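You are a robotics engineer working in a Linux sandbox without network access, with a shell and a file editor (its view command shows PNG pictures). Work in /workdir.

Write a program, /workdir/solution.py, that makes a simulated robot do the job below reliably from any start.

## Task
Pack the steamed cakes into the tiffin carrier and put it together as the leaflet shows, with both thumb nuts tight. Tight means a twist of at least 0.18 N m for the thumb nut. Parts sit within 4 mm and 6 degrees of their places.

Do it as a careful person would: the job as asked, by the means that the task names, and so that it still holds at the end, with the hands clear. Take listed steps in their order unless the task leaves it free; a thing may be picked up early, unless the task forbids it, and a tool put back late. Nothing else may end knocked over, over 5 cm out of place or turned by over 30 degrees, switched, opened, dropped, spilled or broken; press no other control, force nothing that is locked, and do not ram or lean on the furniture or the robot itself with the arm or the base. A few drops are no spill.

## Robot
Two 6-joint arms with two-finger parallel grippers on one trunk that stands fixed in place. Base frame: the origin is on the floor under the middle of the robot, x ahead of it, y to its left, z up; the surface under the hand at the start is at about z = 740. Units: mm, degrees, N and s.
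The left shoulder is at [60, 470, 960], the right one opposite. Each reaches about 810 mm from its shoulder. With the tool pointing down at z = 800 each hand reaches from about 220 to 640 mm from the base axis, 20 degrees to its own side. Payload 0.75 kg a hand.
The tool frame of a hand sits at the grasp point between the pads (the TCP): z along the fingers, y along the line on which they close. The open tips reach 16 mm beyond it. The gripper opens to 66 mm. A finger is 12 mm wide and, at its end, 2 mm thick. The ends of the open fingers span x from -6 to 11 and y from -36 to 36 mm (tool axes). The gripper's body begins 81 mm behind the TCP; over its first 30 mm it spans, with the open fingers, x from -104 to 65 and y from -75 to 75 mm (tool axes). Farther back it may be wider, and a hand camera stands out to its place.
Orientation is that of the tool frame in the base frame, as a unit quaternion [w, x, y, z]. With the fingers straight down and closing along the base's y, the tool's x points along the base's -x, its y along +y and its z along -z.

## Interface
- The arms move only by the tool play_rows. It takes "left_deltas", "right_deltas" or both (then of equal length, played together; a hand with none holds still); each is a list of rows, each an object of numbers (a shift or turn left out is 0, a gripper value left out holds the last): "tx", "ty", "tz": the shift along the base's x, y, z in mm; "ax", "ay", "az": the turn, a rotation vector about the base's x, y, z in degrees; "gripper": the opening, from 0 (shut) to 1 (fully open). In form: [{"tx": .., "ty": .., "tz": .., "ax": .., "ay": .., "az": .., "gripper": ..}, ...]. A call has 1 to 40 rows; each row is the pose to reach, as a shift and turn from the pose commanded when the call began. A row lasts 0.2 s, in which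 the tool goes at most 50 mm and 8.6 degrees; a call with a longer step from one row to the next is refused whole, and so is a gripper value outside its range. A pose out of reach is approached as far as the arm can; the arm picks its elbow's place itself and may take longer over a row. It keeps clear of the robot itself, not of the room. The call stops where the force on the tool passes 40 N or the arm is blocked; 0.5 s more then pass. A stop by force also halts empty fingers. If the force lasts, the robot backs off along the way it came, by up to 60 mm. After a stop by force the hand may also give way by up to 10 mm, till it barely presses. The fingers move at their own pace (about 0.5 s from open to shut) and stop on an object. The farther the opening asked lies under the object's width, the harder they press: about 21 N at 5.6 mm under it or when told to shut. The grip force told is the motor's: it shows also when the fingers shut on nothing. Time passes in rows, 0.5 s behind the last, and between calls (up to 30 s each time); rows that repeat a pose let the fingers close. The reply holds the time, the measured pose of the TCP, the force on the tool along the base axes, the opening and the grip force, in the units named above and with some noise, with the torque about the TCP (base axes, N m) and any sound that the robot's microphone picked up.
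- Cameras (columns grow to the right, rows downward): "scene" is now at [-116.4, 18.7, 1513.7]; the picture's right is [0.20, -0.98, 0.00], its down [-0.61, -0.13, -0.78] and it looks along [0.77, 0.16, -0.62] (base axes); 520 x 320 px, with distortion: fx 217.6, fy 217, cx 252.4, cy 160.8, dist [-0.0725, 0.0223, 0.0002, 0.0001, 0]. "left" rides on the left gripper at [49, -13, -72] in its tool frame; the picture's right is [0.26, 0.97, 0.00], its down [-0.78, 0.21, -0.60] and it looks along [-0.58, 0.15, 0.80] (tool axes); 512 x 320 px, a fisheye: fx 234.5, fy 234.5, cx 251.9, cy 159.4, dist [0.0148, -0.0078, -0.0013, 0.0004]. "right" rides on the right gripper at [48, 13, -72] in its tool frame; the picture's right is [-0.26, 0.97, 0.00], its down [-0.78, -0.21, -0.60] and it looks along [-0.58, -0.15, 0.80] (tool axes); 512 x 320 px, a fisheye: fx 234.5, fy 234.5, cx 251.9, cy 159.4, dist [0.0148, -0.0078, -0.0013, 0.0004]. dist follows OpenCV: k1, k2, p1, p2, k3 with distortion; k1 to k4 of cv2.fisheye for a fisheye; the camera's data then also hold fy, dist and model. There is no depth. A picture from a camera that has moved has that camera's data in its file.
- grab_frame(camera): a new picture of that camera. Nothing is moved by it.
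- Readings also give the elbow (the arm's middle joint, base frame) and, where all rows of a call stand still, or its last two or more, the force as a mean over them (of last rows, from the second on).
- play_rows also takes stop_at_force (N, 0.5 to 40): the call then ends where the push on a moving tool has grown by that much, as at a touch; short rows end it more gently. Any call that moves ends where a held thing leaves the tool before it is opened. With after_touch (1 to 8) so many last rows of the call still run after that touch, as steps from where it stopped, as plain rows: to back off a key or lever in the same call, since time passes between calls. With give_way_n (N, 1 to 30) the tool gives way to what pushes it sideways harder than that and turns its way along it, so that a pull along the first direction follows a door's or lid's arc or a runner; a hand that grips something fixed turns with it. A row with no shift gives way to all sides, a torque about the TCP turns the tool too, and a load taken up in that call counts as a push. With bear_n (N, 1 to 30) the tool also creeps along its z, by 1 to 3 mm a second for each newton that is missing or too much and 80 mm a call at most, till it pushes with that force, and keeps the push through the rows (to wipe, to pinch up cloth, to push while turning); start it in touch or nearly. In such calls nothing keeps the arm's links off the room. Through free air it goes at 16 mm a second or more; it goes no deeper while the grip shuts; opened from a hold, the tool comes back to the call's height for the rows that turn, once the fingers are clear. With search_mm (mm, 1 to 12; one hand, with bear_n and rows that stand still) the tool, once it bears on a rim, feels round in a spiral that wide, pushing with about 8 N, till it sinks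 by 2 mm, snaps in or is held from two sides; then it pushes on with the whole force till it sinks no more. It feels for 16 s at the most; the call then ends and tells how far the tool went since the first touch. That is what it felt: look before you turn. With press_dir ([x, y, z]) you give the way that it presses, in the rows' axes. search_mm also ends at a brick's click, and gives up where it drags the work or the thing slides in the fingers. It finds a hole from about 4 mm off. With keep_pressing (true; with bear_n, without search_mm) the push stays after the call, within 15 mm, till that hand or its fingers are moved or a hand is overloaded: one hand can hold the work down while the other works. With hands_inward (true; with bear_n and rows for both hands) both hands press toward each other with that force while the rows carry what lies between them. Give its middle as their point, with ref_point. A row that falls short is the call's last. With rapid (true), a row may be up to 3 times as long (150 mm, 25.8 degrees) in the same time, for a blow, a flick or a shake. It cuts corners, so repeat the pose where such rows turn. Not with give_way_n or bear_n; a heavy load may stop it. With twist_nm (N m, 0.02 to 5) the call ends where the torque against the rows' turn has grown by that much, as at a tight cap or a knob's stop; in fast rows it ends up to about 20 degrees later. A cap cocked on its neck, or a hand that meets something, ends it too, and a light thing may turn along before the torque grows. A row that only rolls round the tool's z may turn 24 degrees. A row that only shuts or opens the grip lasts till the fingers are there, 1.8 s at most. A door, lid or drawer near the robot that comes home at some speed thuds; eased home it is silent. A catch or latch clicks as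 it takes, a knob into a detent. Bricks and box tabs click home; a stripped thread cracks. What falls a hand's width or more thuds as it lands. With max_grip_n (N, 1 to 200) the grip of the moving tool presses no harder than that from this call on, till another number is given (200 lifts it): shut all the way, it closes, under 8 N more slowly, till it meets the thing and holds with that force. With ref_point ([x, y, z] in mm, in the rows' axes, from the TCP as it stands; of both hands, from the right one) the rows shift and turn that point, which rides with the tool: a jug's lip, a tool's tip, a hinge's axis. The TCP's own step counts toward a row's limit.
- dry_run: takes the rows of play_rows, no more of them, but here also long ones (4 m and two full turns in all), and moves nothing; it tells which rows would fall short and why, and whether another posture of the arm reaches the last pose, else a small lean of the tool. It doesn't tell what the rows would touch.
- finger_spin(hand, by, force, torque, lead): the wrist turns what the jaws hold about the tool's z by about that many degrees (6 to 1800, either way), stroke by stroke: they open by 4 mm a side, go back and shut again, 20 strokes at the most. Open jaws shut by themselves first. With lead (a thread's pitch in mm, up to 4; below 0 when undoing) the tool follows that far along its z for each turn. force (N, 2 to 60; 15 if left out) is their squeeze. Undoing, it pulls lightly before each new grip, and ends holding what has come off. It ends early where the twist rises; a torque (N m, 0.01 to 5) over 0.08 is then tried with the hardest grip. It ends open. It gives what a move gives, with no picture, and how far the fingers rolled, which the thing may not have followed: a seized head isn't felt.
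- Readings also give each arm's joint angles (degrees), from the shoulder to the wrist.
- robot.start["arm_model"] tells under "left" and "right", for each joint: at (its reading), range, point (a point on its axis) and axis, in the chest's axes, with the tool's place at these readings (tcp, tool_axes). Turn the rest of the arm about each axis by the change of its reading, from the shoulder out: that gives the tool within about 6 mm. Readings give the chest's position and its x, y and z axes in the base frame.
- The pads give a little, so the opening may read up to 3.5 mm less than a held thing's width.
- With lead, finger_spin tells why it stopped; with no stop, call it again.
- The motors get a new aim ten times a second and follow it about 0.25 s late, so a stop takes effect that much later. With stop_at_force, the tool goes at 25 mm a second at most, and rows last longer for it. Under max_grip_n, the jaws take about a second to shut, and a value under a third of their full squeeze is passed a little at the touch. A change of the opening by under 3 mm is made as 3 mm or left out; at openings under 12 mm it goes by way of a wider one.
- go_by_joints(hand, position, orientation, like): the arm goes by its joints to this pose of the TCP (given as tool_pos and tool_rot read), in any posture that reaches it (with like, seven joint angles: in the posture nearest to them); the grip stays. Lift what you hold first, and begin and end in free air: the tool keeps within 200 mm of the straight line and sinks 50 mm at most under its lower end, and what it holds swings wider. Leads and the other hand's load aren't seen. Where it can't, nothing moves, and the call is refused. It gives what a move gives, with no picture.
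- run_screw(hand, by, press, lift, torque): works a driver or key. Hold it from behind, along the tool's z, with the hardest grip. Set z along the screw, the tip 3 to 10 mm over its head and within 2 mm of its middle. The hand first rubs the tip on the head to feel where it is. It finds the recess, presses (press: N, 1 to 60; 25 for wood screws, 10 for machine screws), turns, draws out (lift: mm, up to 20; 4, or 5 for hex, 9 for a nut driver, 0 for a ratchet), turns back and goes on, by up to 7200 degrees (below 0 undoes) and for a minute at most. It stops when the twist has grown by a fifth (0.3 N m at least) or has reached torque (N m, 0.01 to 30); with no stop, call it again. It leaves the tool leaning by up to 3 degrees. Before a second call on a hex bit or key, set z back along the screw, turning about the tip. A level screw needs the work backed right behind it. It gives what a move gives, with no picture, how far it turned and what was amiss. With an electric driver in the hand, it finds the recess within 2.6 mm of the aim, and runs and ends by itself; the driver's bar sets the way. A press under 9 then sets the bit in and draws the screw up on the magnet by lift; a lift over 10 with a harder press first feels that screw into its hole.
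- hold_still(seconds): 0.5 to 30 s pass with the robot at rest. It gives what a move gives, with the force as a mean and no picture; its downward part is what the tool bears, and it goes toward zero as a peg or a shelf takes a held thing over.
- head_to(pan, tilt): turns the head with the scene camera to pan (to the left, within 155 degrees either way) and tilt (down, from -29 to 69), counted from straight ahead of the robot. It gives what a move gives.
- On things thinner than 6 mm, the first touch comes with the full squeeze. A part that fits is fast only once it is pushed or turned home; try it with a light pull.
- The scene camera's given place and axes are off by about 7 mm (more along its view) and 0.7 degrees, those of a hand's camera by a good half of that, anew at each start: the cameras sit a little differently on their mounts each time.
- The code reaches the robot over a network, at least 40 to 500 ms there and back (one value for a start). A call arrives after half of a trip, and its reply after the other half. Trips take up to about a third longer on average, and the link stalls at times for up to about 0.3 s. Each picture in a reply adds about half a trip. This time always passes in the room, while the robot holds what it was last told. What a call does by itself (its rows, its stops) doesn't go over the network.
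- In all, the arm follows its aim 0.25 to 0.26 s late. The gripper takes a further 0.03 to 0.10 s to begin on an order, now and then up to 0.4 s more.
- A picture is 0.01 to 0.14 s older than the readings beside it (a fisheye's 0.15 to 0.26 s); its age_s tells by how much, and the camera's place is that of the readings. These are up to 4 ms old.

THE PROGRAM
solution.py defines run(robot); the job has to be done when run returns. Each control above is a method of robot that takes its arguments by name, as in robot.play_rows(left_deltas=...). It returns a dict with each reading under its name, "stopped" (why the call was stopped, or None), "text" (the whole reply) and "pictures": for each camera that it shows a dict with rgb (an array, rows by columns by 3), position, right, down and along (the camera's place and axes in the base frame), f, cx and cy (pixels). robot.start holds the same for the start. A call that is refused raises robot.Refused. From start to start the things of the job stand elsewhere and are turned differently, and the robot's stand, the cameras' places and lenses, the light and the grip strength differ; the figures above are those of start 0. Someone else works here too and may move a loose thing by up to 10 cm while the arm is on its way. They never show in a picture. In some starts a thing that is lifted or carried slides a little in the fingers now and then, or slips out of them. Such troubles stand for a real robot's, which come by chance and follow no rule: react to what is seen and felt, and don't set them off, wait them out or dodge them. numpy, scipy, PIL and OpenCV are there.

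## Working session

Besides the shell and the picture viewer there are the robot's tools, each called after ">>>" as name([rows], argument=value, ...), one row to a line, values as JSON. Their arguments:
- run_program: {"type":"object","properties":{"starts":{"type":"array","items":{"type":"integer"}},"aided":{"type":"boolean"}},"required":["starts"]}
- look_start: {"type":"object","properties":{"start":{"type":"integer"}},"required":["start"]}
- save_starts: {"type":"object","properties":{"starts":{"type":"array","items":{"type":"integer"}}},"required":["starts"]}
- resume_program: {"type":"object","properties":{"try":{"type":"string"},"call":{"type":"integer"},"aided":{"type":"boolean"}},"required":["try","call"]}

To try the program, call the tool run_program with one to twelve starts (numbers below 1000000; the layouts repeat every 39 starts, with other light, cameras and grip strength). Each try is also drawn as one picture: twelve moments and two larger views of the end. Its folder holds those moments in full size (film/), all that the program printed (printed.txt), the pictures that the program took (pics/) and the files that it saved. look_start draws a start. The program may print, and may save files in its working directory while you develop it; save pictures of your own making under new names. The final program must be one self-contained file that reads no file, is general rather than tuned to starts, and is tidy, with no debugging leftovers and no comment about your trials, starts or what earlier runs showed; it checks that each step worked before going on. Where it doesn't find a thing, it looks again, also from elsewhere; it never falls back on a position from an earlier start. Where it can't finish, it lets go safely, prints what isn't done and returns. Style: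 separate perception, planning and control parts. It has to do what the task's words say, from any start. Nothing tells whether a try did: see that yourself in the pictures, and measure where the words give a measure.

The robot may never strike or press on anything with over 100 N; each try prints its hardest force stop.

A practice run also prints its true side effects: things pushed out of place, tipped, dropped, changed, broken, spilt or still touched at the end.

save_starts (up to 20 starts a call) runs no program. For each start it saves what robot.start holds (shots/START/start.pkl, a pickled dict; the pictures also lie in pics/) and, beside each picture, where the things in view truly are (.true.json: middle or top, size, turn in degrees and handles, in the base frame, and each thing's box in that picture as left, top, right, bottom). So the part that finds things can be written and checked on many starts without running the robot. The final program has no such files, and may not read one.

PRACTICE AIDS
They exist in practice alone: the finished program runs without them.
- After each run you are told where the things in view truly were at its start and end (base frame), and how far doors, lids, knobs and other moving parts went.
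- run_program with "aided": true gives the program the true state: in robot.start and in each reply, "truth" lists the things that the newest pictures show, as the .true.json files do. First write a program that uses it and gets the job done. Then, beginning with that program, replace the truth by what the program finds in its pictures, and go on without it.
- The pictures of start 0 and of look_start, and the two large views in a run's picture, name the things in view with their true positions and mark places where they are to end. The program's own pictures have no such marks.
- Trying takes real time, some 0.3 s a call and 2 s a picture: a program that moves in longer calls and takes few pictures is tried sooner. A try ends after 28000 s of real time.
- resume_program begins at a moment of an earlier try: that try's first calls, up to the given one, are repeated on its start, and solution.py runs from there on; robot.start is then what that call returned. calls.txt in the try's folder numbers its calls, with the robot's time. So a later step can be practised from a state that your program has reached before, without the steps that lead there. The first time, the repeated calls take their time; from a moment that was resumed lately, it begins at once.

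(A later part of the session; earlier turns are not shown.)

```bash
cd /workdir; cat src/h_control.py src/f_scene.py
```

```text
# ======================================================================================
# Control
# ======================================================================================

class Trouble(Exception):
    """A step did not work out, and may be tried again."""


class Lost(Exception):
    """A thing is not to be found."""


def row(step):
    return dict(zip(("tx", "ty", "tz", "ax", "ay", "az"), map(float, step)))


class Arm:
    """One arm: its estimated true pose, and moves that make up for the sag and friction of its joints."""

    SOFTNESS = np.array([0.0, 0.174, 0.16, 0.96, 0.96, 0.0])    # how far each joint sags for the lever of the arm's weight
    FRICTION = np.array([0.25, 0.0, 0.12, 0.13, 0.15, 0.22])    # how far it trails its aim
    DRAG = np.array([0.0, 0.58, 0.42, 0.0, 0.0, 0.0])           # how much more, as a share of its sag
    DRIFT = np.array([0.8, 0.8, 0.8, 0.15, 0.15, 0.15])         # what the joints' errors do not explain
    FULL_GAP = 66.0

    def __init__(self, rig, name):
        self.rig, self.name, belief, start = rig, name, rig.belief, rig.robot.start
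        self.chain = Chain(np.add(start["chest position"], start["arm_model"][name]["point"][1]))
        usual = pose(self.chain.shoulder * [1, 0.4, 0] + [350, 0, 850], DOWN)
        errors = np.linalg.solve(self.chain.jacobian(self.chain.joints(usual)), np.diag([4, 4, 3, 3, 3, 3]))
        self.linkage = belief.add(Linkage(self.chain), errors)
        self.hand = belief.add(Node(np.eye(4), self.linkage), self.DRIFT)
        self.gap, self.held = self.FULL_GAP, None
        self.update(start)
        self.aim = self.linkage.joints      # where the joints would rest without friction
        self.told_mount = inverse(self.linkage.read) @ camera_pose(start["pictures"][name])
        self.camera = belief.add(Node(self.told_mount, self.hand), [3, 3, 3.5, 0.2, 0.2, 0.2])

    @property
    def pose(self):
        return self.hand.pose

    def update(self, reply):
        joints = np.delete(reply[self.name + "_joint angles"], 2)
        w, *xyz = reply[self.name + "_tool_rot"]
        if self.linkage.joints is not None:
            share = np.exp(-norm((joints - self.linkage.joints) / [40, 40, 60, 80, 80, 200]))
            self.rig.belief.relax(self.hand, np.eye(4), self.DRIFT, share)
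        self.linkage.joints = joints
        self.linkage.read = pose(reply[self.name + "_tool_pos"], Rotation.from_quat([*xyz, w]).as_matrix())
        self.gap = reply[self.name + "_finger_gap"]

    def joints_for(self, poses):
        """The joint readings at which the tool truly has these poses."""
        return self.chain.joints(np.asarray(poses) @ inverse(self.hand.local)) - self.linkage.local

    def sag(self, joints):
        """How far the arm's weight bends each joint."""
        _, elbow, wrist, tcp = self.chain.links(joints[..., None, :] + np.vstack([np.zeros(6), 0.1 * np.eye(6)]))
        height = (0.27 * elbow + 0.67 * wrist + 0.06 * tcp)[..., 2]
        return self.SOFTNESS * (height[..., :1] - height[..., 1:]) / 0.1

    def command(self, joints):
        """The pose to be commanded for the joints to rest at these readings."""
        return self.chain.tool(joints - self.sag(joints))

    def play(self, rows, **options):
        stopped = self.rig.call("play_rows", **{self.name + "_deltas": rows}, **options)["stopped"]
        if stopped:
            self.aim = self.linkage.joints
        return stopped

    def follow(self, poses, gap=None, free=True):
        """Goes through the poses, one a row, pushing each joint a little ahead the way it moves.

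        After a move through free air, the next one makes up for a part of what this one fell short.
        """
        joints = np.vstack([self.linkage.joints, self.joints_for(poses)])
        friction = self.FRICTION + self.DRAG * np.abs(self.sag(joints))
        push = np.tile(self.aim - joints[0], (len(joints), 1))
        for k in range(1, len(joints)):
            push[k] = np.clip(push[k - 1] + 8 * (joints[k] - joints[k - 1]), -friction[k], friction[k])
        aims = np.vstack([joints + push, joints[-1] + push[-1], joints[-1]])
        shifts, turns = step_sizes(self.command(aims))
        parts = (np.maximum(shifts / 48, turns / 8.3) + 1).astype(int)
        aims = np.vstack([aims[0]] + [np.linspace(a, b, count + 1)[1:] for a, b, count in zip(aims, aims[1:], parts)])
        commands = self.command(aims)
        origin, rows = commands[0], []
        for index in range(1, len(aims)):
            step = step_between(origin, commands[index])
            rows.append(row(step) if gap is None else {**row(step), "gripper": gap / self.FULL_GAP})
            if len(rows) == 40 or norm(step[3:]) > 160 or index == len(aims) - 1:
                stopped = self.play(rows)
                if stopped:
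                    raise Trouble(f"the {self.name} arm was stopped: {stopped}")
                self.aim, origin, rows = aims[index], commands[index], []
        self.aim = self.aim + 0.4 * free * (self.linkage.joints - self.aim)

    def move(self, target, pace=1.0, free=True):
        """Goes straight to a nearby pose."""
        self.follow(glide(self.pose, target, pace), free=free)

    def miss(self, target):
        """How far the tool is from a pose, in mm, with the height counting less and a degree as 1.5 mm."""
        return norm(step_between(self.pose, target) * [1, 1, 0.3, 0.7, 0.7, 1.5])

    def settle(self, target, within, tries=2):
        """Goes to a nearby pose, and corrects what is amiss until it is that near."""
        for _ in range(tries):
            if self.miss(target) > within:
                self.move(target, 0.4)

    def roll(self, angle, step=23, **options):
        """Turns the last joint alone, clockwise for a tool that points down; tells why it stopped early, if it did."""
        count = int(abs(angle) // step) + 1
        turns = np.outer(np.arange(1, count + 1) * angle / count, self.command(self.aim)[:3, 2])
        self.aim = self.aim + angle * self.chain.sign * np.eye(6)[5]
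        return self.play([row(np.r_[0, 0, 0, vector]) for vector in turns], **options)

    def grip(self, gap, force=200):
        self.play([{"gripper": gap / self.FULL_GAP}] * 2, max_grip_n=force)


class Rig:
    """The robot, with the belief about its arms kept up to date."""

    def __init__(self, robot):
        self.robot, self.belief = robot, Belief()
        self.left, self.right = self.arms = Arm(self, "left"), Arm(self, "right")
        self.troubles = Trouble, robot.Refused

    def other(self, arm):
        return self.right if arm is self.left else self.left

    def call(self, control, **arguments):
        reply = getattr(self.robot, control)(**arguments)
        for arm in self.arms:
            arm.update(reply)
        return reply

    def picture(self, name):
        return self.robot.grab_frame(camera=name)["pictures"][name]



class Finder:
    """Finds things anywhere in one picture, among the colours that the known things do not explain."""

    TELLS = {"frame": ["wood"], "cover": ["cover"], "handle": ["knob"], "nut": ["brass", "tipped brass"],
             **{kind: ["enamel"] for kind in PANS}, **{kind: [kind] for kind in CAKES}}
    # By family: the height of what shows best, its least area, and how far off its middle may seem.
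    MARKS = {"frame": (BASE_TOP, 4000, 60), "pan": (PAN_HEIGHT, 2500, 36), "cover": (PLATE, 3000, 36),
             "handle": (55, 400, 18), "cake": (31, 120, 10), "nut": (10, 100, 8)}
    FLOORS = {"pan": (PLATE, 48), "cover": (PLATE, 80), "frame": (BASE_TOP, 85)}    # height and radius

    def __init__(self, scene, view):
        self.scene, self.view, self.eye = scene, view, view.pose[:3, 3]
        self.explain()

    def explain(self):
        """Works out how far off the known things are in each pixel, and how badly they suit its colour."""
        view, size = self.view, self.view.free.shape[::-1]
        pixels = view.grid[::2, ::2]
        depth, _, material = cast(self.scene.things, self.eye, view.rays(pixels.reshape(-1, 2) + 0.5))
        self.depth, material = (cv2.resize(np.float32(a).reshape(pixels.shape[:2]), size, interpolation=cv2.INTER_NEAREST)
                                for a in (np.minimum(depth, 2000), material))
        self.unexplained = np.full(view.free.shape, MISFIT, np.float32)
        for index in np.unique(material).astype(int):
            near = cv2.dilate(np.uint8(material == index), np.ones((3, 3), np.uint8)) > 0
            self.unexplained[near] = np.minimum(self.unexplained, view.misfit(index))[near]

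    def patches(self, thing):
        """The middle pixels of the largest unexplained patches of the thing's colour."""
        misfit = np.min([self.view.misfit(MATERIAL[name]) for name in self.TELLS[thing.kind]], 0)
        mask = np.uint8((misfit < 5) & (misfit < self.unexplained - 2) & (self.depth < 600) & self.view.shows(self.view.grid))
        count, labels, _, middles = cv2.connectedComponentsWithStats(cv2.morphologyEx(mask, cv2.MORPH_OPEN, np.ones((3, 3))))
        areas = np.bincount(labels.ravel(), (self.depth.ravel() / self.view.focal[0]) ** 2, count)
        least = self.MARKS[thing.family][1]
        return [middles[k] for k in np.argsort(-areas) if k and least < areas[k] < 22 * least][:4]

    def lead(self, thing):
        """What shows best of a thing and its riders."""
        broad = [rider for rider in self.scene.group(thing) if rider.family in ("pan", "cover")]
        return max(broad, key=lambda rider: rider.place[2], default=thing)

    def guesses(self, thing, pixel):
        """Poses in which the thing could rest behind that pixel."""
        lead = self.lead(thing)
        mark = self.MARKS[lead.family][0] + lead.place[2] - thing.place[2]
        if not thing.small:
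            x, y, _ = self.view.on_plane(pixel, BOARD_Z + mark)
            return [flat_pose(x, y, self.scene.ground([x, y, 0]), yaw) for yaw in range(-180, 0, 10)]
        floors = [other.place[2] + self.FLOORS[other.family][0] for other in self.scene.things
                  if other.family in self.FLOORS and self.FLOORS[other.family][1] > norm(
                      self.view.on_plane(pixel, other.place[2] + self.FLOORS[other.family][0] + mark)[:2] - other.place[:2])]
        near_step = floors or abs(self.scene.inset(self.view.on_plane(pixel, BOARD_Z + mark))) < 24
        tilts = {"cake": (80, 20), "nut": (90, 20, 48)}[thing.family][:3 if near_step else 1]
        turns = [np.eye(3), about(1, 180)] + [about(2, a) @ about(1, t) for t in tilts for a in range(0, 360, 30)]
        result = []
        for rotation in turns:
            at = pose((0, 0, max(floors, default=BOARD_Z)), rotation)
            for _ in range(3):
                at = shifted(at, self.view.on_plane(pixel, apply(at, mark * UP)[2]) - apply(at, mark * UP))
                points = apply(at, SKINS[thing.kind])
                at = raised(at, ((max(floors) if floors else self.scene.ground(points)) - points[:, 2]).max())
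            result.append(at)
        return result

    def threaded(self, thing):
        """Poses in which a thing that was last over the rods could hang on them."""
        if not self.scene.on_rods(thing, 70):
            return []
        frame = self.scene.frame.pose
        x = np.sign(apply(inverse(frame), thing.place)[0]) * SPAN * thing.small
        caught = THREAD_END - (PAN_HEIGHT - PLATE) * (thing.family == "pan") + 10 * thing.small
        return [frame @ pose((x, 0, z)) for z in (LEVELS[thing.kind], caught)]

    def surface(self, thing):
        """Points of the thing and its riders that face the camera, their materials, and the pixels each stands for."""
        outline = self.view.project(apply(thing.pose, SKINS[thing.kind][::7]))
        low, high = outline.min(0) - 2, outline.max(0) + 2
        step = np.sqrt(np.prod(high - low) / 600)
        rays = self.view.rays(np.stack(np.meshgrid(*map(np.arange, low, high, (step, step))), -1).reshape(-1, 2))
        depth, _, material = cast(self.scene.group(thing), self.eye, rays)
        hit = np.isfinite(depth)
        return self.eye + depth[hit, None] * rays[hit], material[hit], step ** 2

    def compare(self, points, materials):
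        """For each point: whether it would show, its misfit, and by how much that is the better one."""
        pixels = self.view.project(points)
        shown = self.view.shows(pixels) & (norm(points - self.eye, axis=-1) < self.view.sample(pixels, self.depth) + 12)
        misfit = self.view.misfit_at(pixels, materials)
        return shown, misfit, shown * (self.view.sample(pixels, self.unexplained) - misfit)

    def slide(self, thing, at):
        """The best pose beside a guess, and its score."""
        thing.local = at
        points, materials, area = self.surface(thing)
        reach = self.MARKS[thing.family][2]
        steps = np.linspace(-reach, reach, 7 if reach < 20 else 13)
        shifts = np.array(list(itertools.product(steps, steps, [0])))
        scores = area * self.compare(points + shifts[:, None], materials)[2].sum(1)
        return scores.max() * (1 if tilt_of(at) < 1 else 0.93), shifted(at, shifts[scores.argmax()])

    def proofs(self, thing):
        """The materials that have to show; pans differ only by the colour of their walls."""
        alike = thing.family == "pan" and sum(other.family == "pan" for other in self.scene.missing) > 1
        return [thing.kind] if alike else self.TELLS[self.lead(thing).kind]

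    def trial(self, thing, at, hanging):
        """Fits the thing from a guess; gives the fit, undone, and a score that is 0 if it does not convince."""
        loose = thing.small and tilt_of(at) > 1
        spread = thing.spread(3, 2, 10) if loose else thing.spread(3 if thing.small else 6, yaw=5)
        self.scene.belief.put(thing, at, thing.spread(2, 4, 4, 2) if hanging else spread)
        group = self.scene.group(thing)
        fit = Fit(self.scene.belief, self.view, self.scene.things + group, group).search().refine()
        count, share = fit.support(*group)
        points, materials, area = self.surface(thing)
        shown, misfit, gain = self.compare(points, materials)
        own = shown & np.isin(materials, [MATERIAL[name] for name in self.proofs(thing)])
        least_share, least_gain = (0.68, 2.5) if thing.small else (0.55, 1.5)
        good = count >= 14 and share > least_share and shown.mean() > (0.3 if hanging else 0.5) and area * own.sum() > 25
        good = good and np.median(misfit[own]) < 4 and gain[shown].mean() > least_gain
        good = good and apply(inverse(self.scene.board.pose), thing.place)[1] < BOARD_HALF[1] + 35
        fit.undo()
        return (area * gain.sum() * (0.93 if loose else 1) * share ** 0.5 if good else 0), fit

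    def candidates(self, thing):
        """Groups of likely poses, and whether the thing hangs on the rods in them."""
        yield self.threaded(thing), True
        for pixel in self.patches(self.lead(thing)):
            slid = sorted((self.slide(thing, at) for at in self.guesses(thing, pixel)), key=lambda entry: -entry[0])
            yield [at for score, at in slid[:4 if thing.small else 2] if score > 0.75 * abs(slid[0][0])], False

    def find(self, thing):
        """Tells whether the thing, which is not among the known ones, was found."""
        last = thing.local
        for poses, hanging in self.candidates(thing):
            score, fit = max((self.trial(thing, at, hanging) for at in poses), key=lambda entry: entry[0], default=(0, None))
            if score:
                fit.keep()
                self.scene.accept(thing)
                self.explain()
                return True
        thing.local = last
        return False


class Scene:
    """The things on the table, and the looks that keep their poses up to date."""

    KINDS = ("board", "table", "frame", "cover") + PANS + ("handle",) + 2 * CAKES + 2 * ("nut",)

    def __init__(self, rig):
        self.rig, self.belief = rig, rig.belief
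        self.stock = [self.belief.add(Thing(kind), np.zeros(6)) for kind in self.KINDS]
        self.board, self.table, self.frame = self.stock[:3]
        self.table.parent = self.board
        self.gains, self.seen = {}, {}

    @property
    def things(self):
        return [thing for thing in self.stock if thing.found]

    @property
    def missing(self):
        return [thing for thing in self.stock if not thing.found and thing.parent is None]

    def group(self, thing):
        return [other for other in self.stock if other.rides_on(thing)]

    def accept(self, thing):
        for member in self.group(thing):
            member.found = True

    def forget(self, thing):
        self.belief.put(thing, thing.pose, np.zeros(6))
        for member in self.group(thing):
            member.found = False

    def inset(self, points):
        """How far inside the board's outline the points lie."""
        return (BOARD_HALF - np.abs(apply(inverse(self.board.pose), points)[..., :2])).min(-1)

    def ground(self, points):
        return np.where(self.inset(points) > 0, BOARD_Z, TABLE_Z)

    def on_rods(self, thing, above=3):
        """Whether a part of the carrier is over its place, and at most that far above the tips of the rods."""
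        x, y, z = apply(inverse(self.frame.pose), thing.place)
        over = thing.kind in LEVELS and np.hypot(abs(x) - SPAN * thing.small, y) < 12
        return over and BASE_TOP - 5 < z < ROD_TOP + above

    def find_board(self, picture):
        """Finds the dark board on the wooden table in a picture of the scene camera."""
        view = View(picture, Node(camera_pose(picture)))
        edge = np.linspace(-0.95, 0.95, 20)
        border = np.array([p for s in SIDES for t in edge for p in ((t, s), (s, t))])
        rings = [np.c_[border * BOARD_HALF + (np.abs(border) == 1) * border * off, np.zeros(len(border))]
                 for off in (14, -10, -50)]
        middles = np.array(list(itertools.product(range(340, 660, 7), range(-150, 500, 7), [BOARD_Z])))
        best = (-np.inf, None)
        for yaw in NOMINAL_YAW + np.arange(-12, 13, 2):
            outside, inside, within = (view.sample(view.project(middles[:, None] + ring @ about(2, yaw).T), view.warmth)
                                       for ring in rings)
            scores = (np.clip(outside - inside, 0, 0.1) - np.clip(-within - 0.07, 0, 0.2)).mean(1)
            best = max(best, (scores.max(), flat_pose(*middles[scores.argmax()], yaw)), key=lambda entry: entry[0])
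        if best[0] > 0.02:
            self.belief.put(self.board, best[1], self.board.spread(14, yaw=1.5))
            self.accept(self.board)
        return self.board.found

    def find_mount(self, arm, picture):
        """Places a hand's camera on its mount by the outlines of the fingers."""
        arm.hand.solids = gripper_solids(arm.gap)
        Fit(self.belief, View(picture, arm.camera), [arm.hand], [arm.hand]).search().refine().keep()

    def hand_view(self, arm, picture=None):
        picture = picture or self.rig.picture(arm.name)
        arm.linkage.read = camera_pose(picture) @ inverse(arm.told_mount)
        view = View(picture, arm.camera)
        view.hide([apply(arm.pose, solid.samples[0]) for solid in gripper_solids(arm.gap)], 4)
        self.balance(view, arm.name)
        return view

    def balance(self, view, name):
        """Scales the colours so that the work board is of its usual grey."""
        pixels = view.grid[4::8, 4::8].reshape(-1, 2)
        pixels = pixels[view.shows(pixels)]
        material = cast(self.things, view.pose[:3, 3], view.rays(pixels))[2]
        colours = view.sample(pixels[material == MATERIAL["board"]], view.raw)
        colours = colours[np.ptp(colours, axis=1) < 0.3 * colours.max(1)]
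        if len(colours) > 60:
            self.gains[name] = 80 / np.maximum(np.median(colours, 0), 20)
        view.image = view.raw * np.float32(self.gains.get(name, 0.8))

    def look(self, arm, *focus, picture=None):
        """Corrects the belief by a picture of that hand; tells whether the things in focus showed."""
        return self.correct(self.hand_view(arm, picture), focus)

    def correct(self, view, focus):
        for thing in self.things[2:]:
            if thing.parent is None:
                self.belief.loosen(thing, thing.spread(0.25, yaw=0.15))
            elif thing.parent is self.frame and not thing.small:
                home = flat_pose(0, 0, LEVELS[thing.kind], 180 * round(yaw_of(thing.local) / 180))
                self.belief.relax(thing, home, thing.spread(1, 0.6, 1, 0.6), 0.85)
        self.register(view, [thing for thing in self.things if thing is not self.table
                             and not any(map(thing.rides_on, focus))])
        for thing in focus:
            self.track(view, thing, focus)
        for thing in self.things[2:]:
            if thing.parent is None and self.in_sight(thing) and not self.shows(thing) and (thing in focus or self.belied(thing)):
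                self.find_again(view, thing)
        if self.missing:
            finder = Finder(self, view)
            for thing in self.missing:
                finder.find(thing)
        return all(map(self.shows, focus))

    def inspect(self, arm, thing):
        """A close look that also questions which way up a small thing lies; tells whether the thing showed."""
        view = self.hand_view(arm)
        shown = self.correct(view, [thing])
        if thing.small and self.seen[thing][0] < np.inf and (tilt_of(thing.pose) > 1 or self.inset(thing.place) < 15):
            self.find_again(view, thing)
        if thing.family == "nut" and thing.parent is None and abs(thing.pose[2, 2]) > 0.99:
            self.check_side(view, thing)
        return shown or self.shows(thing)

    def check_side(self, view, nut):
        """Settles which way up a nut stands: upside down, its hole seems off the middle in a slanting view."""
        def hole_edges():
            fit = Fit(self.belief, view, self.things, [nut]).search().refine()
            return fit, fit.good[(fit.edges["material"] == MATERIAL["hole"]).any(1)].sum()

        fit, count = hole_edges()
        fit.undo()
        over = pose(apply(nut.pose, NUT_HEIGHT * UP), about(1, 180 * (nut.pose[2, 2] > 0)))
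        self.belief.put(nut, over, nut.spread(3))
        other, other_count = hole_edges()
        if other_count > count + 3 and other.support(nut)[1] > 0.6:
            other.keep()
        else:
            fit.undo()

    def register(self, view, firm):
        """Fits the camera to the things that are where they were."""
        self.seen = {}
        for _ in range(3):
            if not firm:
                return
            fit = Fit(self.belief, view, self.things, firm).search().refine()
            self.seen.update({thing: fit.support(thing) for thing in firm})
            good = [thing for thing in firm if self.seen[thing][1] >= 0.4]
            if all(thing in good or self.seen[thing][0] < 6 for thing in firm):
                fit.keep()
                return
            fit.undo()
            firm = good

    def track(self, view, thing, focus):
        """Fits one thing, with those that ride on it, near where it is thought to be."""
        group = [member for member in self.group(thing) if member is thing or member not in focus]
        easily_mistaken = thing.parent is not None and (thing.family == "cake" or thing.small and thing.parent is self.frame)
        for wider in (0,) if easily_mistaken else (0, 1):
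            before = self.belief.saved()
            self.belief.loosen(thing, wider * (thing.spread(5, 5, 8, 8) if thing.parent else thing.spread(8, yaw=6)))
            fit = Fit(self.belief, view, self.things, group).search().refine()
            self.seen[thing] = fit.support(*group)
            if self.shows(thing):
                fit.keep()
                return
            self.belief.restore(before)
            if not self.in_sight(thing):
                return

    def find_again(self, view, thing):
        """Looks all over the picture for a thing that is not where it was; it is left there if that fails."""
        before = self.belief.saved()
        self.forget(thing)
        if Finder(self, view).find(thing):
            self.seen[thing] = (np.inf, 1)
        else:
            self.belief.restore(before)
            self.accept(thing)

    def shows(self, thing):
        """Whether the last picture bore the thing out; a cake's outline is vague in the fingers and in a pan."""
        count, share = self.seen.get(thing, (0, 0))
        vague = thing.family == "cake" and thing.parent is not None
        return count >= 12 and share > (0.33 if vague else 0.4 if count > 150 and thing is self.frame else 0.5)

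    def in_sight(self, thing):
        """Whether enough of the thing lay in the last picture to tell it from others."""
        return self.seen.get(thing, (0, 0))[0] > (80 if thing is self.frame else 20)

    def belied(self, thing):
        """Whether the last picture should have shown the thing well, and did not."""
        count, share = self.seen.get(thing, (0, 0))
        return self.in_sight(thing) and count > 30 and share < 0.3
```

```bash
cd /workdir; cat src/a_geom.py src/b_solids.py src/c_shapes.py
```

```text
"""Packs six steamed cakes into a tiffin carrier and assembles it as its leaflet shows.

Units are mm, degrees, N and s; a pose is a 4 x 4 matrix in the robot's base frame.
The parts, in order: geometry, shapes, perception, planning, control, the job.
"""
import contextlib
import functools
import itertools
from collections import namedtuple

import cv2
import numpy as np
from scipy.spatial import ConvexHull, cKDTree
from scipy.spatial.transform import Rotation

# ======================================================================================
# Geometry
# ======================================================================================

UP = np.array([0.0, 0.0, 1.0])
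norm = np.linalg.norm


def unit(v):
    v = np.asarray(v, float)
    return v / np.maximum(norm(v, axis=-1, keepdims=True), 1e-12)


def turn(vector):
    """Rotation matrix of a rotation vector."""
    return Rotation.from_rotvec(np.radians(vector)).as_matrix()


def turn_of(matrix):
    """Rotation vector of a rotation matrix or pose."""
    return np.degrees(Rotation.from_matrix(matrix[:3, :3]).as_rotvec())


def about(axis, angle):
    """Rotation matrices about the x, y or z axis (0, 1 or 2), for one angle or an array of them."""
    c, s = np.cos(np.radians(angle)), np.sin(np.radians(angle))
    i, j = (axis + 1) % 3, (axis + 2) % 3
    result = np.zeros(np.shape(angle) + (3, 3))
    result[..., axis, axis] = 1
    result[..., i, i], result[..., i, j], result[..., j, i], result[..., j, j] = c, -s, s, c
    return result


def pose(position=(0, 0, 0), rotation=np.eye(3)):
    """A pose, or an array of poses from arrays of positions or rotations."""
    result = np.zeros(np.broadcast_shapes(np.shape(position)[:-1], rotation.shape[:-2]) + (4, 4))
    result[..., :3, :3], result[..., :3, 3], result[..., 3, 3] = rotation[..., :3, :3], position, 1
    return result


def flat_pose(x, y, z, yaw=0.0):
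    return pose((x, y, z), about(2, yaw))


def inverse(p):
    return pose(-p[:3, :3].T @ p[:3, 3], p[:3, :3].T)


def apply(p, points):
    """Moves points by a pose, or a list of points by each of an array of poses."""
    return np.asarray(points) @ np.swapaxes(p[..., :3, :3], -1, -2) + (p[:3, 3] if p.ndim == 2 else p[..., None, :3, 3])


def shifted(p, shift):
    return pose(p[..., :3, 3] + shift, p)


def raised(p, height):
    return shifted(p, np.multiply.outer(height, UP))


def moved(p, step):
    """The pose shifted by step[:3] and turned about its own origin by step[3:]."""
    return pose(p[:3, 3] + step[:3], turn(step[3:]) @ p[:3, :3])


def step_between(a, b):
    """The step that moves pose a to pose b."""
    return np.r_[b[:3, 3] - a[:3, 3], turn_of(b[:3, :3] @ a[:3, :3].T)]


def yaw_of(p):
    return np.degrees(np.arctan2(p[..., 1, 0], p[..., 0, 0]))


def tilt_of(p):
    return np.degrees(np.arccos(np.clip(p[..., 2, 2], -1, 1)))


def wrap(angle, period=360.0):
    return (angle + period / 2) % period - period / 2


def heading(angle):
    return about(2, angle)[..., 0]


def bearing(vector):
    return np.degrees(np.arctan2(vector[1], vector[0]))


def swing(a, b):
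    """The smallest rotation that takes direction a to direction b."""
    axis = np.cross(a, b)
    return turn(unit(axis) * np.degrees(np.arctan2(norm(axis), np.dot(a, b))))


def carry_matrix(lever):
    """Maps a small step of a body at one point to its step at a point that far off."""
    result = np.eye(6)
    result[:3, 3:] = np.radians(np.cross(lever, np.eye(3)))
    return result


def root_of(covariance):
    """Columns whose outer products sum to the covariance."""
    values, vectors = np.linalg.eigh(covariance)
    return (vectors * np.sqrt(np.abs(values)))[:, values > 1e-8]


class Chain:
    """Kinematics of one arm. Its joints: waist, shoulder, elbow, forearm roll, wrist and tool roll."""

    UPPER_ARM, FOREARM, HAND = np.array([59.55, 0.0, 300.0]), 300.0, 199.8
    LOW = np.array([-120, -60, 31, -120, 14, -168])
    HIGH = np.array([120, 66, 160, 120, 122, 168])

    def __init__(self, shoulder):
        self.shoulder = np.asarray(shoulder, float)
        self.sign = -np.sign(self.shoulder[1]) * np.array([1, 0, 0, 1, 0, 1]) + [0, 1, 1, 0, 1, 0]

    def links(self, joints):
        """The rotation after each joint, and the places of the elbow, the wrist and the TCP."""
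        angles = np.moveaxis(self.sign * joints, -1, 0)
        turns = list(itertools.accumulate(map(about, (2, 1, 1, 2, 1, 2), angles), np.matmul))
        elbow = self.shoulder + turns[1] @ self.UPPER_ARM
        wrist = elbow + self.FOREARM * turns[2][..., 2]
        return turns, elbow, wrist, wrist + self.HAND * turns[5][..., 2]

    def tool(self, joints):
        turns, _, _, tcp = self.links(joints)
        return pose(tcp, turns[5])

    def jacobian(self, joints):
        turns, elbow, wrist, tcp = self.links(joints)
        axes = self.sign[:, None] * [t[:, k] for t, k in zip(turns, (2, 1, 1, 2, 1, 2))]
        levers = tcp - [self.shoulder, self.shoulder, elbow, wrist, wrist, wrist]
        return np.hstack([np.radians(np.cross(axes, levers)), axes]).T

    def joints(self, tool):
        """Joint angles for one pose or an array of poses; the arm is straight for one out of reach."""
        x, y, z = np.moveaxis(tool[..., :3, 3] - self.HAND * tool[..., :3, 2] - self.shoulder, -1, 0)
        upper, kink = norm(self.UPPER_ARM), np.arctan2(self.UPPER_ARM[0], self.UPPER_ARM[2])
        bend = np.arccos(np.clip((x * x + y * y + z * z - upper ** 2 - self.FOREARM ** 2)
                                 / (2 * upper * self.FOREARM), -1, 1))
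        lift = np.arctan2(np.hypot(x, y), z) - np.arctan2(self.FOREARM * np.sin(bend),
                                                          upper + self.FOREARM * np.cos(bend))
        waist, shoulder, elbow = np.degrees([np.arctan2(y, x), lift - kink, bend + kink])
        rest = about(1, -shoulder - elbow) @ about(2, -waist) @ tool[..., :3, :3]
        wrist = np.degrees([np.arctan2(rest[..., 1, 2], rest[..., 0, 2]), np.arccos(np.clip(rest[..., 2, 2], -1, 1)),
                            np.arctan2(rest[..., 2, 1], -rest[..., 2, 0])])
        return np.stack([waist, shoulder, elbow, *wrist], -1) * self.sign

    def slack(self, joints):
        """How far each joint is from the nearer end of its working range."""
        return np.minimum(joints - self.LOW, self.HIGH - joints)


# ======================================================================================
# Shapes: the solids that the things and the fingers are made of
# ======================================================================================

SAMPLE_MM = 1.5


def line_samples(a, b):
    count = max(3, int(norm(b - a) / SAMPLE_MM + 0.37))
    along = (np.arange(count)[:, None] + 0.5) / count
    return a + along * (b - a), np.tile((b - a) / count, (count, 1))


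class Block:
    """A convex solid given by its corners; its top may be of another material than its sides."""

    def __init__(self, corners, material, top=None):
        self.corners = np.array(corners, float)
        self.hull = ConvexHull(self.corners)
        self.planes = np.unique(self.hull.equations.round(6), axis=0)
        self.materials = np.where(self.planes[:, 2] > 0.9, MATERIAL[top or material], MATERIAL[material])
        self.centre = self.corners.mean(0)
        self.reach = norm(self.corners - self.centre, axis=1).max()
        on = np.abs(self.corners @ self.planes[:, :3].T + self.planes[:, 3]) < 1e-2
        pairs = itertools.combinations(range(len(self.corners)), 2)
        lines = [line_samples(*self.corners[[i, j]]) for i, j in pairs if (on[i] & on[j]).sum() >= 2]
        self.samples = tuple(np.vstack(part) for part in zip(*lines))

    def edges(self, eye):
        """Points on the edges that may show from the eye, and the steps between them."""
        return self.samples

    def cast(self, eye, rays):
        """Distance to the first hit of each ray (inf for none) and the material there."""
        height = self.planes[:, :3] @ eye + self.planes[:, 3]
        slope = rays @ self.planes[:, :3].T
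        cross = -height / np.where(slope == 0, 1e-12, slope)
        entries = np.where(slope < 0, cross, -np.inf)
        enter, leave = entries.max(1), np.where(slope >= 0, cross, np.inf).min(1)
        return np.where((enter < leave) & (enter > 0), enter, np.inf), self.materials[entries.argmax(1)]

    def skin(self, spacing):
        """Points all over the surface."""
        parts = []
        for a, b, c in self.corners[self.hull.simplices]:
            count = int(max(norm(b - a), norm(c - a), norm(c - b)) / spacing) + 1
            shares = np.array([(i, j) for i in range(count + 1) for j in range(count + 1 - i)]) / count
            parts.append(a + shares @ [b - a, c - a])
        return np.vstack(parts)


def box(xs, ys, zs, material, top=None):
    return Block(list(itertools.product(xs, ys, zs)), material, top)


class Round:
    """A solid of revolution about an upright axis at (x, 0).

    Each profile entry is (radius, z, material of the surface up to the next entry).
    """

    def __init__(self, profile, x=0.0):
        self.axis = np.array([x, 0.0, 0.0])
        self.r, self.z = np.array([entry[:2] for entry in profile], float).T
        self.materials = np.array([MATERIAL[entry[2]] for entry in profile[:-1]])
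        self.centre = self.axis + UP * (self.z.min() + self.z.max()) / 2
        self.reach = np.hypot(self.r.max(), np.ptp(self.z) / 2)
        circles = [self.circle(r, z) for r, z in zip(self.r, self.z) if r > 0]
        self.samples = tuple(np.vstack(part) for part in zip(*circles))

    def circle(self, radius, z):
        count = max(16, int(2 * np.pi * radius / SAMPLE_MM + 0.37))
        angle = np.arange(count) * 2 * np.pi / count
        out = np.c_[np.cos(angle), np.sin(angle), np.zeros(count)]
        return self.axis + radius * out + z * UP, np.cross(UP, out) * 2 * np.pi * radius / count

    def edges(self, eye):
        """The circles of the profile and the outlines of the slanted surfaces."""
        eye = eye - self.axis
        parts = [self.samples]
        for r0, r1, z0, z1 in zip(self.r, self.r[1:], self.z, self.z[1:]):
            if z1 - z0 < 1:
                continue
            cosine = (r0 + (r1 - r0) / (z1 - z0) * (eye[2] - z0)) / max(norm(eye[:2]), 1e-6)
            for side in (-1, 1) if abs(cosine) < 1 else ():
                out = heading(bearing(eye) + side * np.degrees(np.arccos(cosine)))
                parts.append(line_samples(self.axis + r0 * out + z0 * UP, self.axis + r1 * out + z1 * UP))
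        return tuple(np.vstack(part) for part in zip(*parts))

    def cast(self, eye, rays):
        eye = eye - self.axis
        r0, z0, dr, dz = self.r[:-1], self.z[:-1], np.diff(self.r), np.diff(self.z)
        across, rise = rays[:, :2] @ eye[:2], rays[:, 2:]
        spread, offset = (rays[:, :2] ** 2).sum(1)[:, None], eye[:2] @ eye[:2]
        with np.errstate(all="ignore"):
            slope = dr / dz
            radius = r0 + slope * (eye[2] - z0)
            a, b = spread - (slope * rise) ** 2, across[:, None] - radius * slope * rise
            root = np.sqrt(b * b - a * (offset - radius ** 2))
            hits = np.stack([(-b - root) / a, (-b + root) / a])
            along = (eye[2] + hits * rise - z0) / dz
            level = (z0 - eye[2]) / rise
            level_along = (np.sqrt(offset + 2 * level * across[:, None] + level ** 2 * spread) - r0) / dr
            hits, along = np.where(dz == 0, level, hits), np.where(dz == 0, level_along, along)
            hits = np.where((along >= 0) & (along <= 1) & (hits > 0), hits, np.inf).min(0)
        return hits.min(1), self.materials[hits.argmin(1)]

    def skin(self, spacing):
        parts = []
        for a, b in zip(zip(self.r, self.z), zip(self.r[1:], self.z[1:])):
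            levels = np.linspace(a, b, int(np.hypot(b[0] - a[0], b[1] - a[1]) / spacing) + 2)
            parts += [self.circle(radius, z)[0] for radius, z in levels]
        return np.vstack(parts)


def skin_of(solids, spacing):
    """Points on the surface of some solids, about that far apart."""
    points = np.vstack([solid.skin(spacing) for solid in solids])
    return points[np.unique(np.rint(points / spacing), axis=0, return_index=True)[1]]


# Red, green and blue beside a work board of grey 80, and how much the brightness varies.
COLOURS = {
    "unknown": (150, 150, 150, 0.5), "robot": (35, 35, 35, 0.3),
    "board": (80, 80, 80, 0.1), "board side": (35, 35, 35, 0.4), "table": (156, 129, 99, 0.1),
    "wood": (143, 101, 68, 0.15), "wood side": (56, 38, 26, 0.2),
    "knob": (134, 96, 67, 0.1), "knob side": (100, 69, 44, 0.15),
    "steel": (169, 169, 167, 0.2), "steel side": (30, 30, 30, 0.6), "hole": (50, 50, 48, 0.5),
    "rod": (80, 68, 58, 0.4), "thread": (171, 173, 169, 0.15),
    "rim": (100, 110, 125, 0.25), "rim side": (28, 33, 50, 0.4), "enamel": (150, 146, 131, 0.15),
    "cover": (192, 193, 189, 0.15), "cover side": (125, 120, 105, 0.2),
    "ring": (175, 148, 80, 0.2), "ring side": (76, 65, 38, 0.2),
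    "brass": (165, 131, 48, 0.25), "brass side": (48, 35, 9, 0.25), "tipped brass": (120, 90, 24, 0.5),
    "cup": (106, 102, 93, 0.15), "tipped cup": (170, 166, 156, 0.25),
    "green pan": (28, 68, 45, 0.15), "yellow pan": (112, 92, 34, 0.15), "pink pan": (116, 72, 77, 0.15),
    "green cake": (122, 168, 87, 0.1), "brown cake": (94, 66, 51, 0.1), "pink cake": (183, 135, 151, 0.1)}
MATERIAL = {name: index for index, name in enumerate(COLOURS)}

TABLE_Z, BOARD_Z, BOARD_HALF = 740.0, 749.0, np.array([420.0, 160.0])
NOMINAL_YAW = -90.0                             # the board's x runs to the robot's right, its y away from it
SPAN = 76.0                                     # from the carrier's middle to each rod and lug hole
BASE_TOP, ROD_TOP, PLATE = 16.0, 187.0, 4.0     # PLATE: thickness of lugs, cover, feet and pan floors
PAN_HEIGHT, PAN_WALL, SEAT = 50.0, 61.4, 27.0   # radius of the wall's middle; offset of the ring seats
THREAD_END, NUT_HEIGHT, CAKE_HEIGHT = 171.0, 15.0, 38.0
SIDES = (-1, 1)
PANS = ("green pan", "yellow pan", "pink pan")          # from the bottom up, as on the leaflet
CAKES = ("green cake", "brown cake", "pink cake")       # two in each of those pans
LEVELS = dict(zip(PANS + ("cover", "handle", "nut"), BASE_TOP + np.cumsum([0] + 3 * [PAN_HEIGHT] + 2 * [PLATE])))


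def lugs(inner, top):
    plates = [box((s * inner, s * 87), (-11, 11), (top - PLATE, top - 0.1), "steel side", "steel") for s in SIDES]
    return plates + [Round([(4.2, top, "hole"), (0, top, None)], s * SPAN) for s in SIDES]


def pan_solids(colour):
    body = Round([(0, 0, colour), (61.6, 0, colour), (63.3, 47.4, "rim side"), (63.3, PAN_HEIGHT, "rim"),
                  (59.5, PAN_HEIGHT, "enamel"), (59.5, PLATE, "enamel"), (0, PLATE, None)])
    ring = [(23.6, PLATE, "ring side"), (23.6, 11, "ring"), (20, 11, "ring side"), (20, PLATE, None)]
    return [body] + [Round(ring, s * SEAT) for s in SIDES] + lugs(62.6, PAN_HEIGHT)


def cake_solids(colour, cup="cup"):
    return [Round([(0, 0, "cup"), (17.4, 0, cup), (20.9, 22.7, colour), (21.7, 25.2, colour),
                   (20.3, 32.6, colour), (16.7, 36.6, colour), (0, CAKE_HEIGHT, None)])]


def nut_solids(face, side):
    return [Round([(0, 0, "hole"), (3, 0, face), (6.7, 0, side), (6.7, 4, face), (12.8, 4, side),
                   (12.8, NUT_HEIGHT, face), (3, NUT_HEIGHT, "hole"), (0, NUT_HEIGHT, None)])]


def gripper_solids(gap):
    """The two fingers, three pieces each, in the tool frame."""
    blade = [(8.4, -0.3, 16), (-1.6, -0.3, 16), (8.4, 0.5, 16), (-1.6, 0.5, 16), (-8.4, 9.3, -11.3),
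             (19.9, 16.8, -32.8), (-6.7, 0.9, 1), (23.1, 20.5, -49.4), (23.1, 5.1, -49.4),
             (-25.1, 18.5, -57.2), (-25.1, 5.7, -57.2)]
    knuckle = [(17.9 + 10.1 * x, y, -51 + 10.1 * z) for x, z, _ in heading(np.arange(0, 360, 30)) for y in (6.9, 22.5)]
    root = list(itertools.product((-18.6, 21.2), (6.8, 22), (-85, -60.7)))
    return [Block((np.array(piece) + [0, gap / 2, 0]) * [1, s, 1], "robot")
            for s in SIDES for piece in (blade, knuckle, root)]


SOLIDS = {
    "board": [box((-420, 420), (-160, 160), (-9, 0), "board side", "board")],
    "table": [box((-640, 640), (-205, 330), (-40, -9), "table")],
    "frame": [box((-94.3, 94.3), (-66.8, 66.8), (0, BASE_TOP - 0.6), "wood side", "wood")] + [
        Round([(2.8, BASE_TOP, "rod"), (2.8, THREAD_END, "thread"), (2.7, 186, "thread"), (2, ROD_TOP, "thread"),
               (0, ROD_TOP, None)], s * SPAN) for s in SIDES],
    "cover": [Round([(0, 0, "cover"), (63.5, 0, "cover side"), (63.5, PLATE, "cover"), (10.3, PLATE, "knob side"),
                     (10.3, 22, "knob"), (0, 22, None)])] + lugs(62.6, PLATE),
    "handle": [box((-38, 38), (-8.2, 8.2), (43.8, 58), "knob side", "knob")] + lugs(35.2, PLATE) + [
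        box((s * 35.5, s * 37.5), (-7.8, 7.8), (3, 46), "unknown") for s in SIDES],
    "nut": nut_solids("brass", "brass side"),
    **{kind: pan_solids(kind) for kind in PANS},
    **{kind: cake_solids(kind) for kind in CAKES}}

# Tipped over, the small things catch the light on other faces.
TIPPED_SOLIDS = {"nut": nut_solids("tipped brass", "tipped brass"),
                 **{kind: cake_solids(kind, "tipped cup") for kind in CAKES}}
SKINS = {kind: skin_of(solids, 3) for kind, solids in SOLIDS.items() if kind not in ("board", "table")}
```

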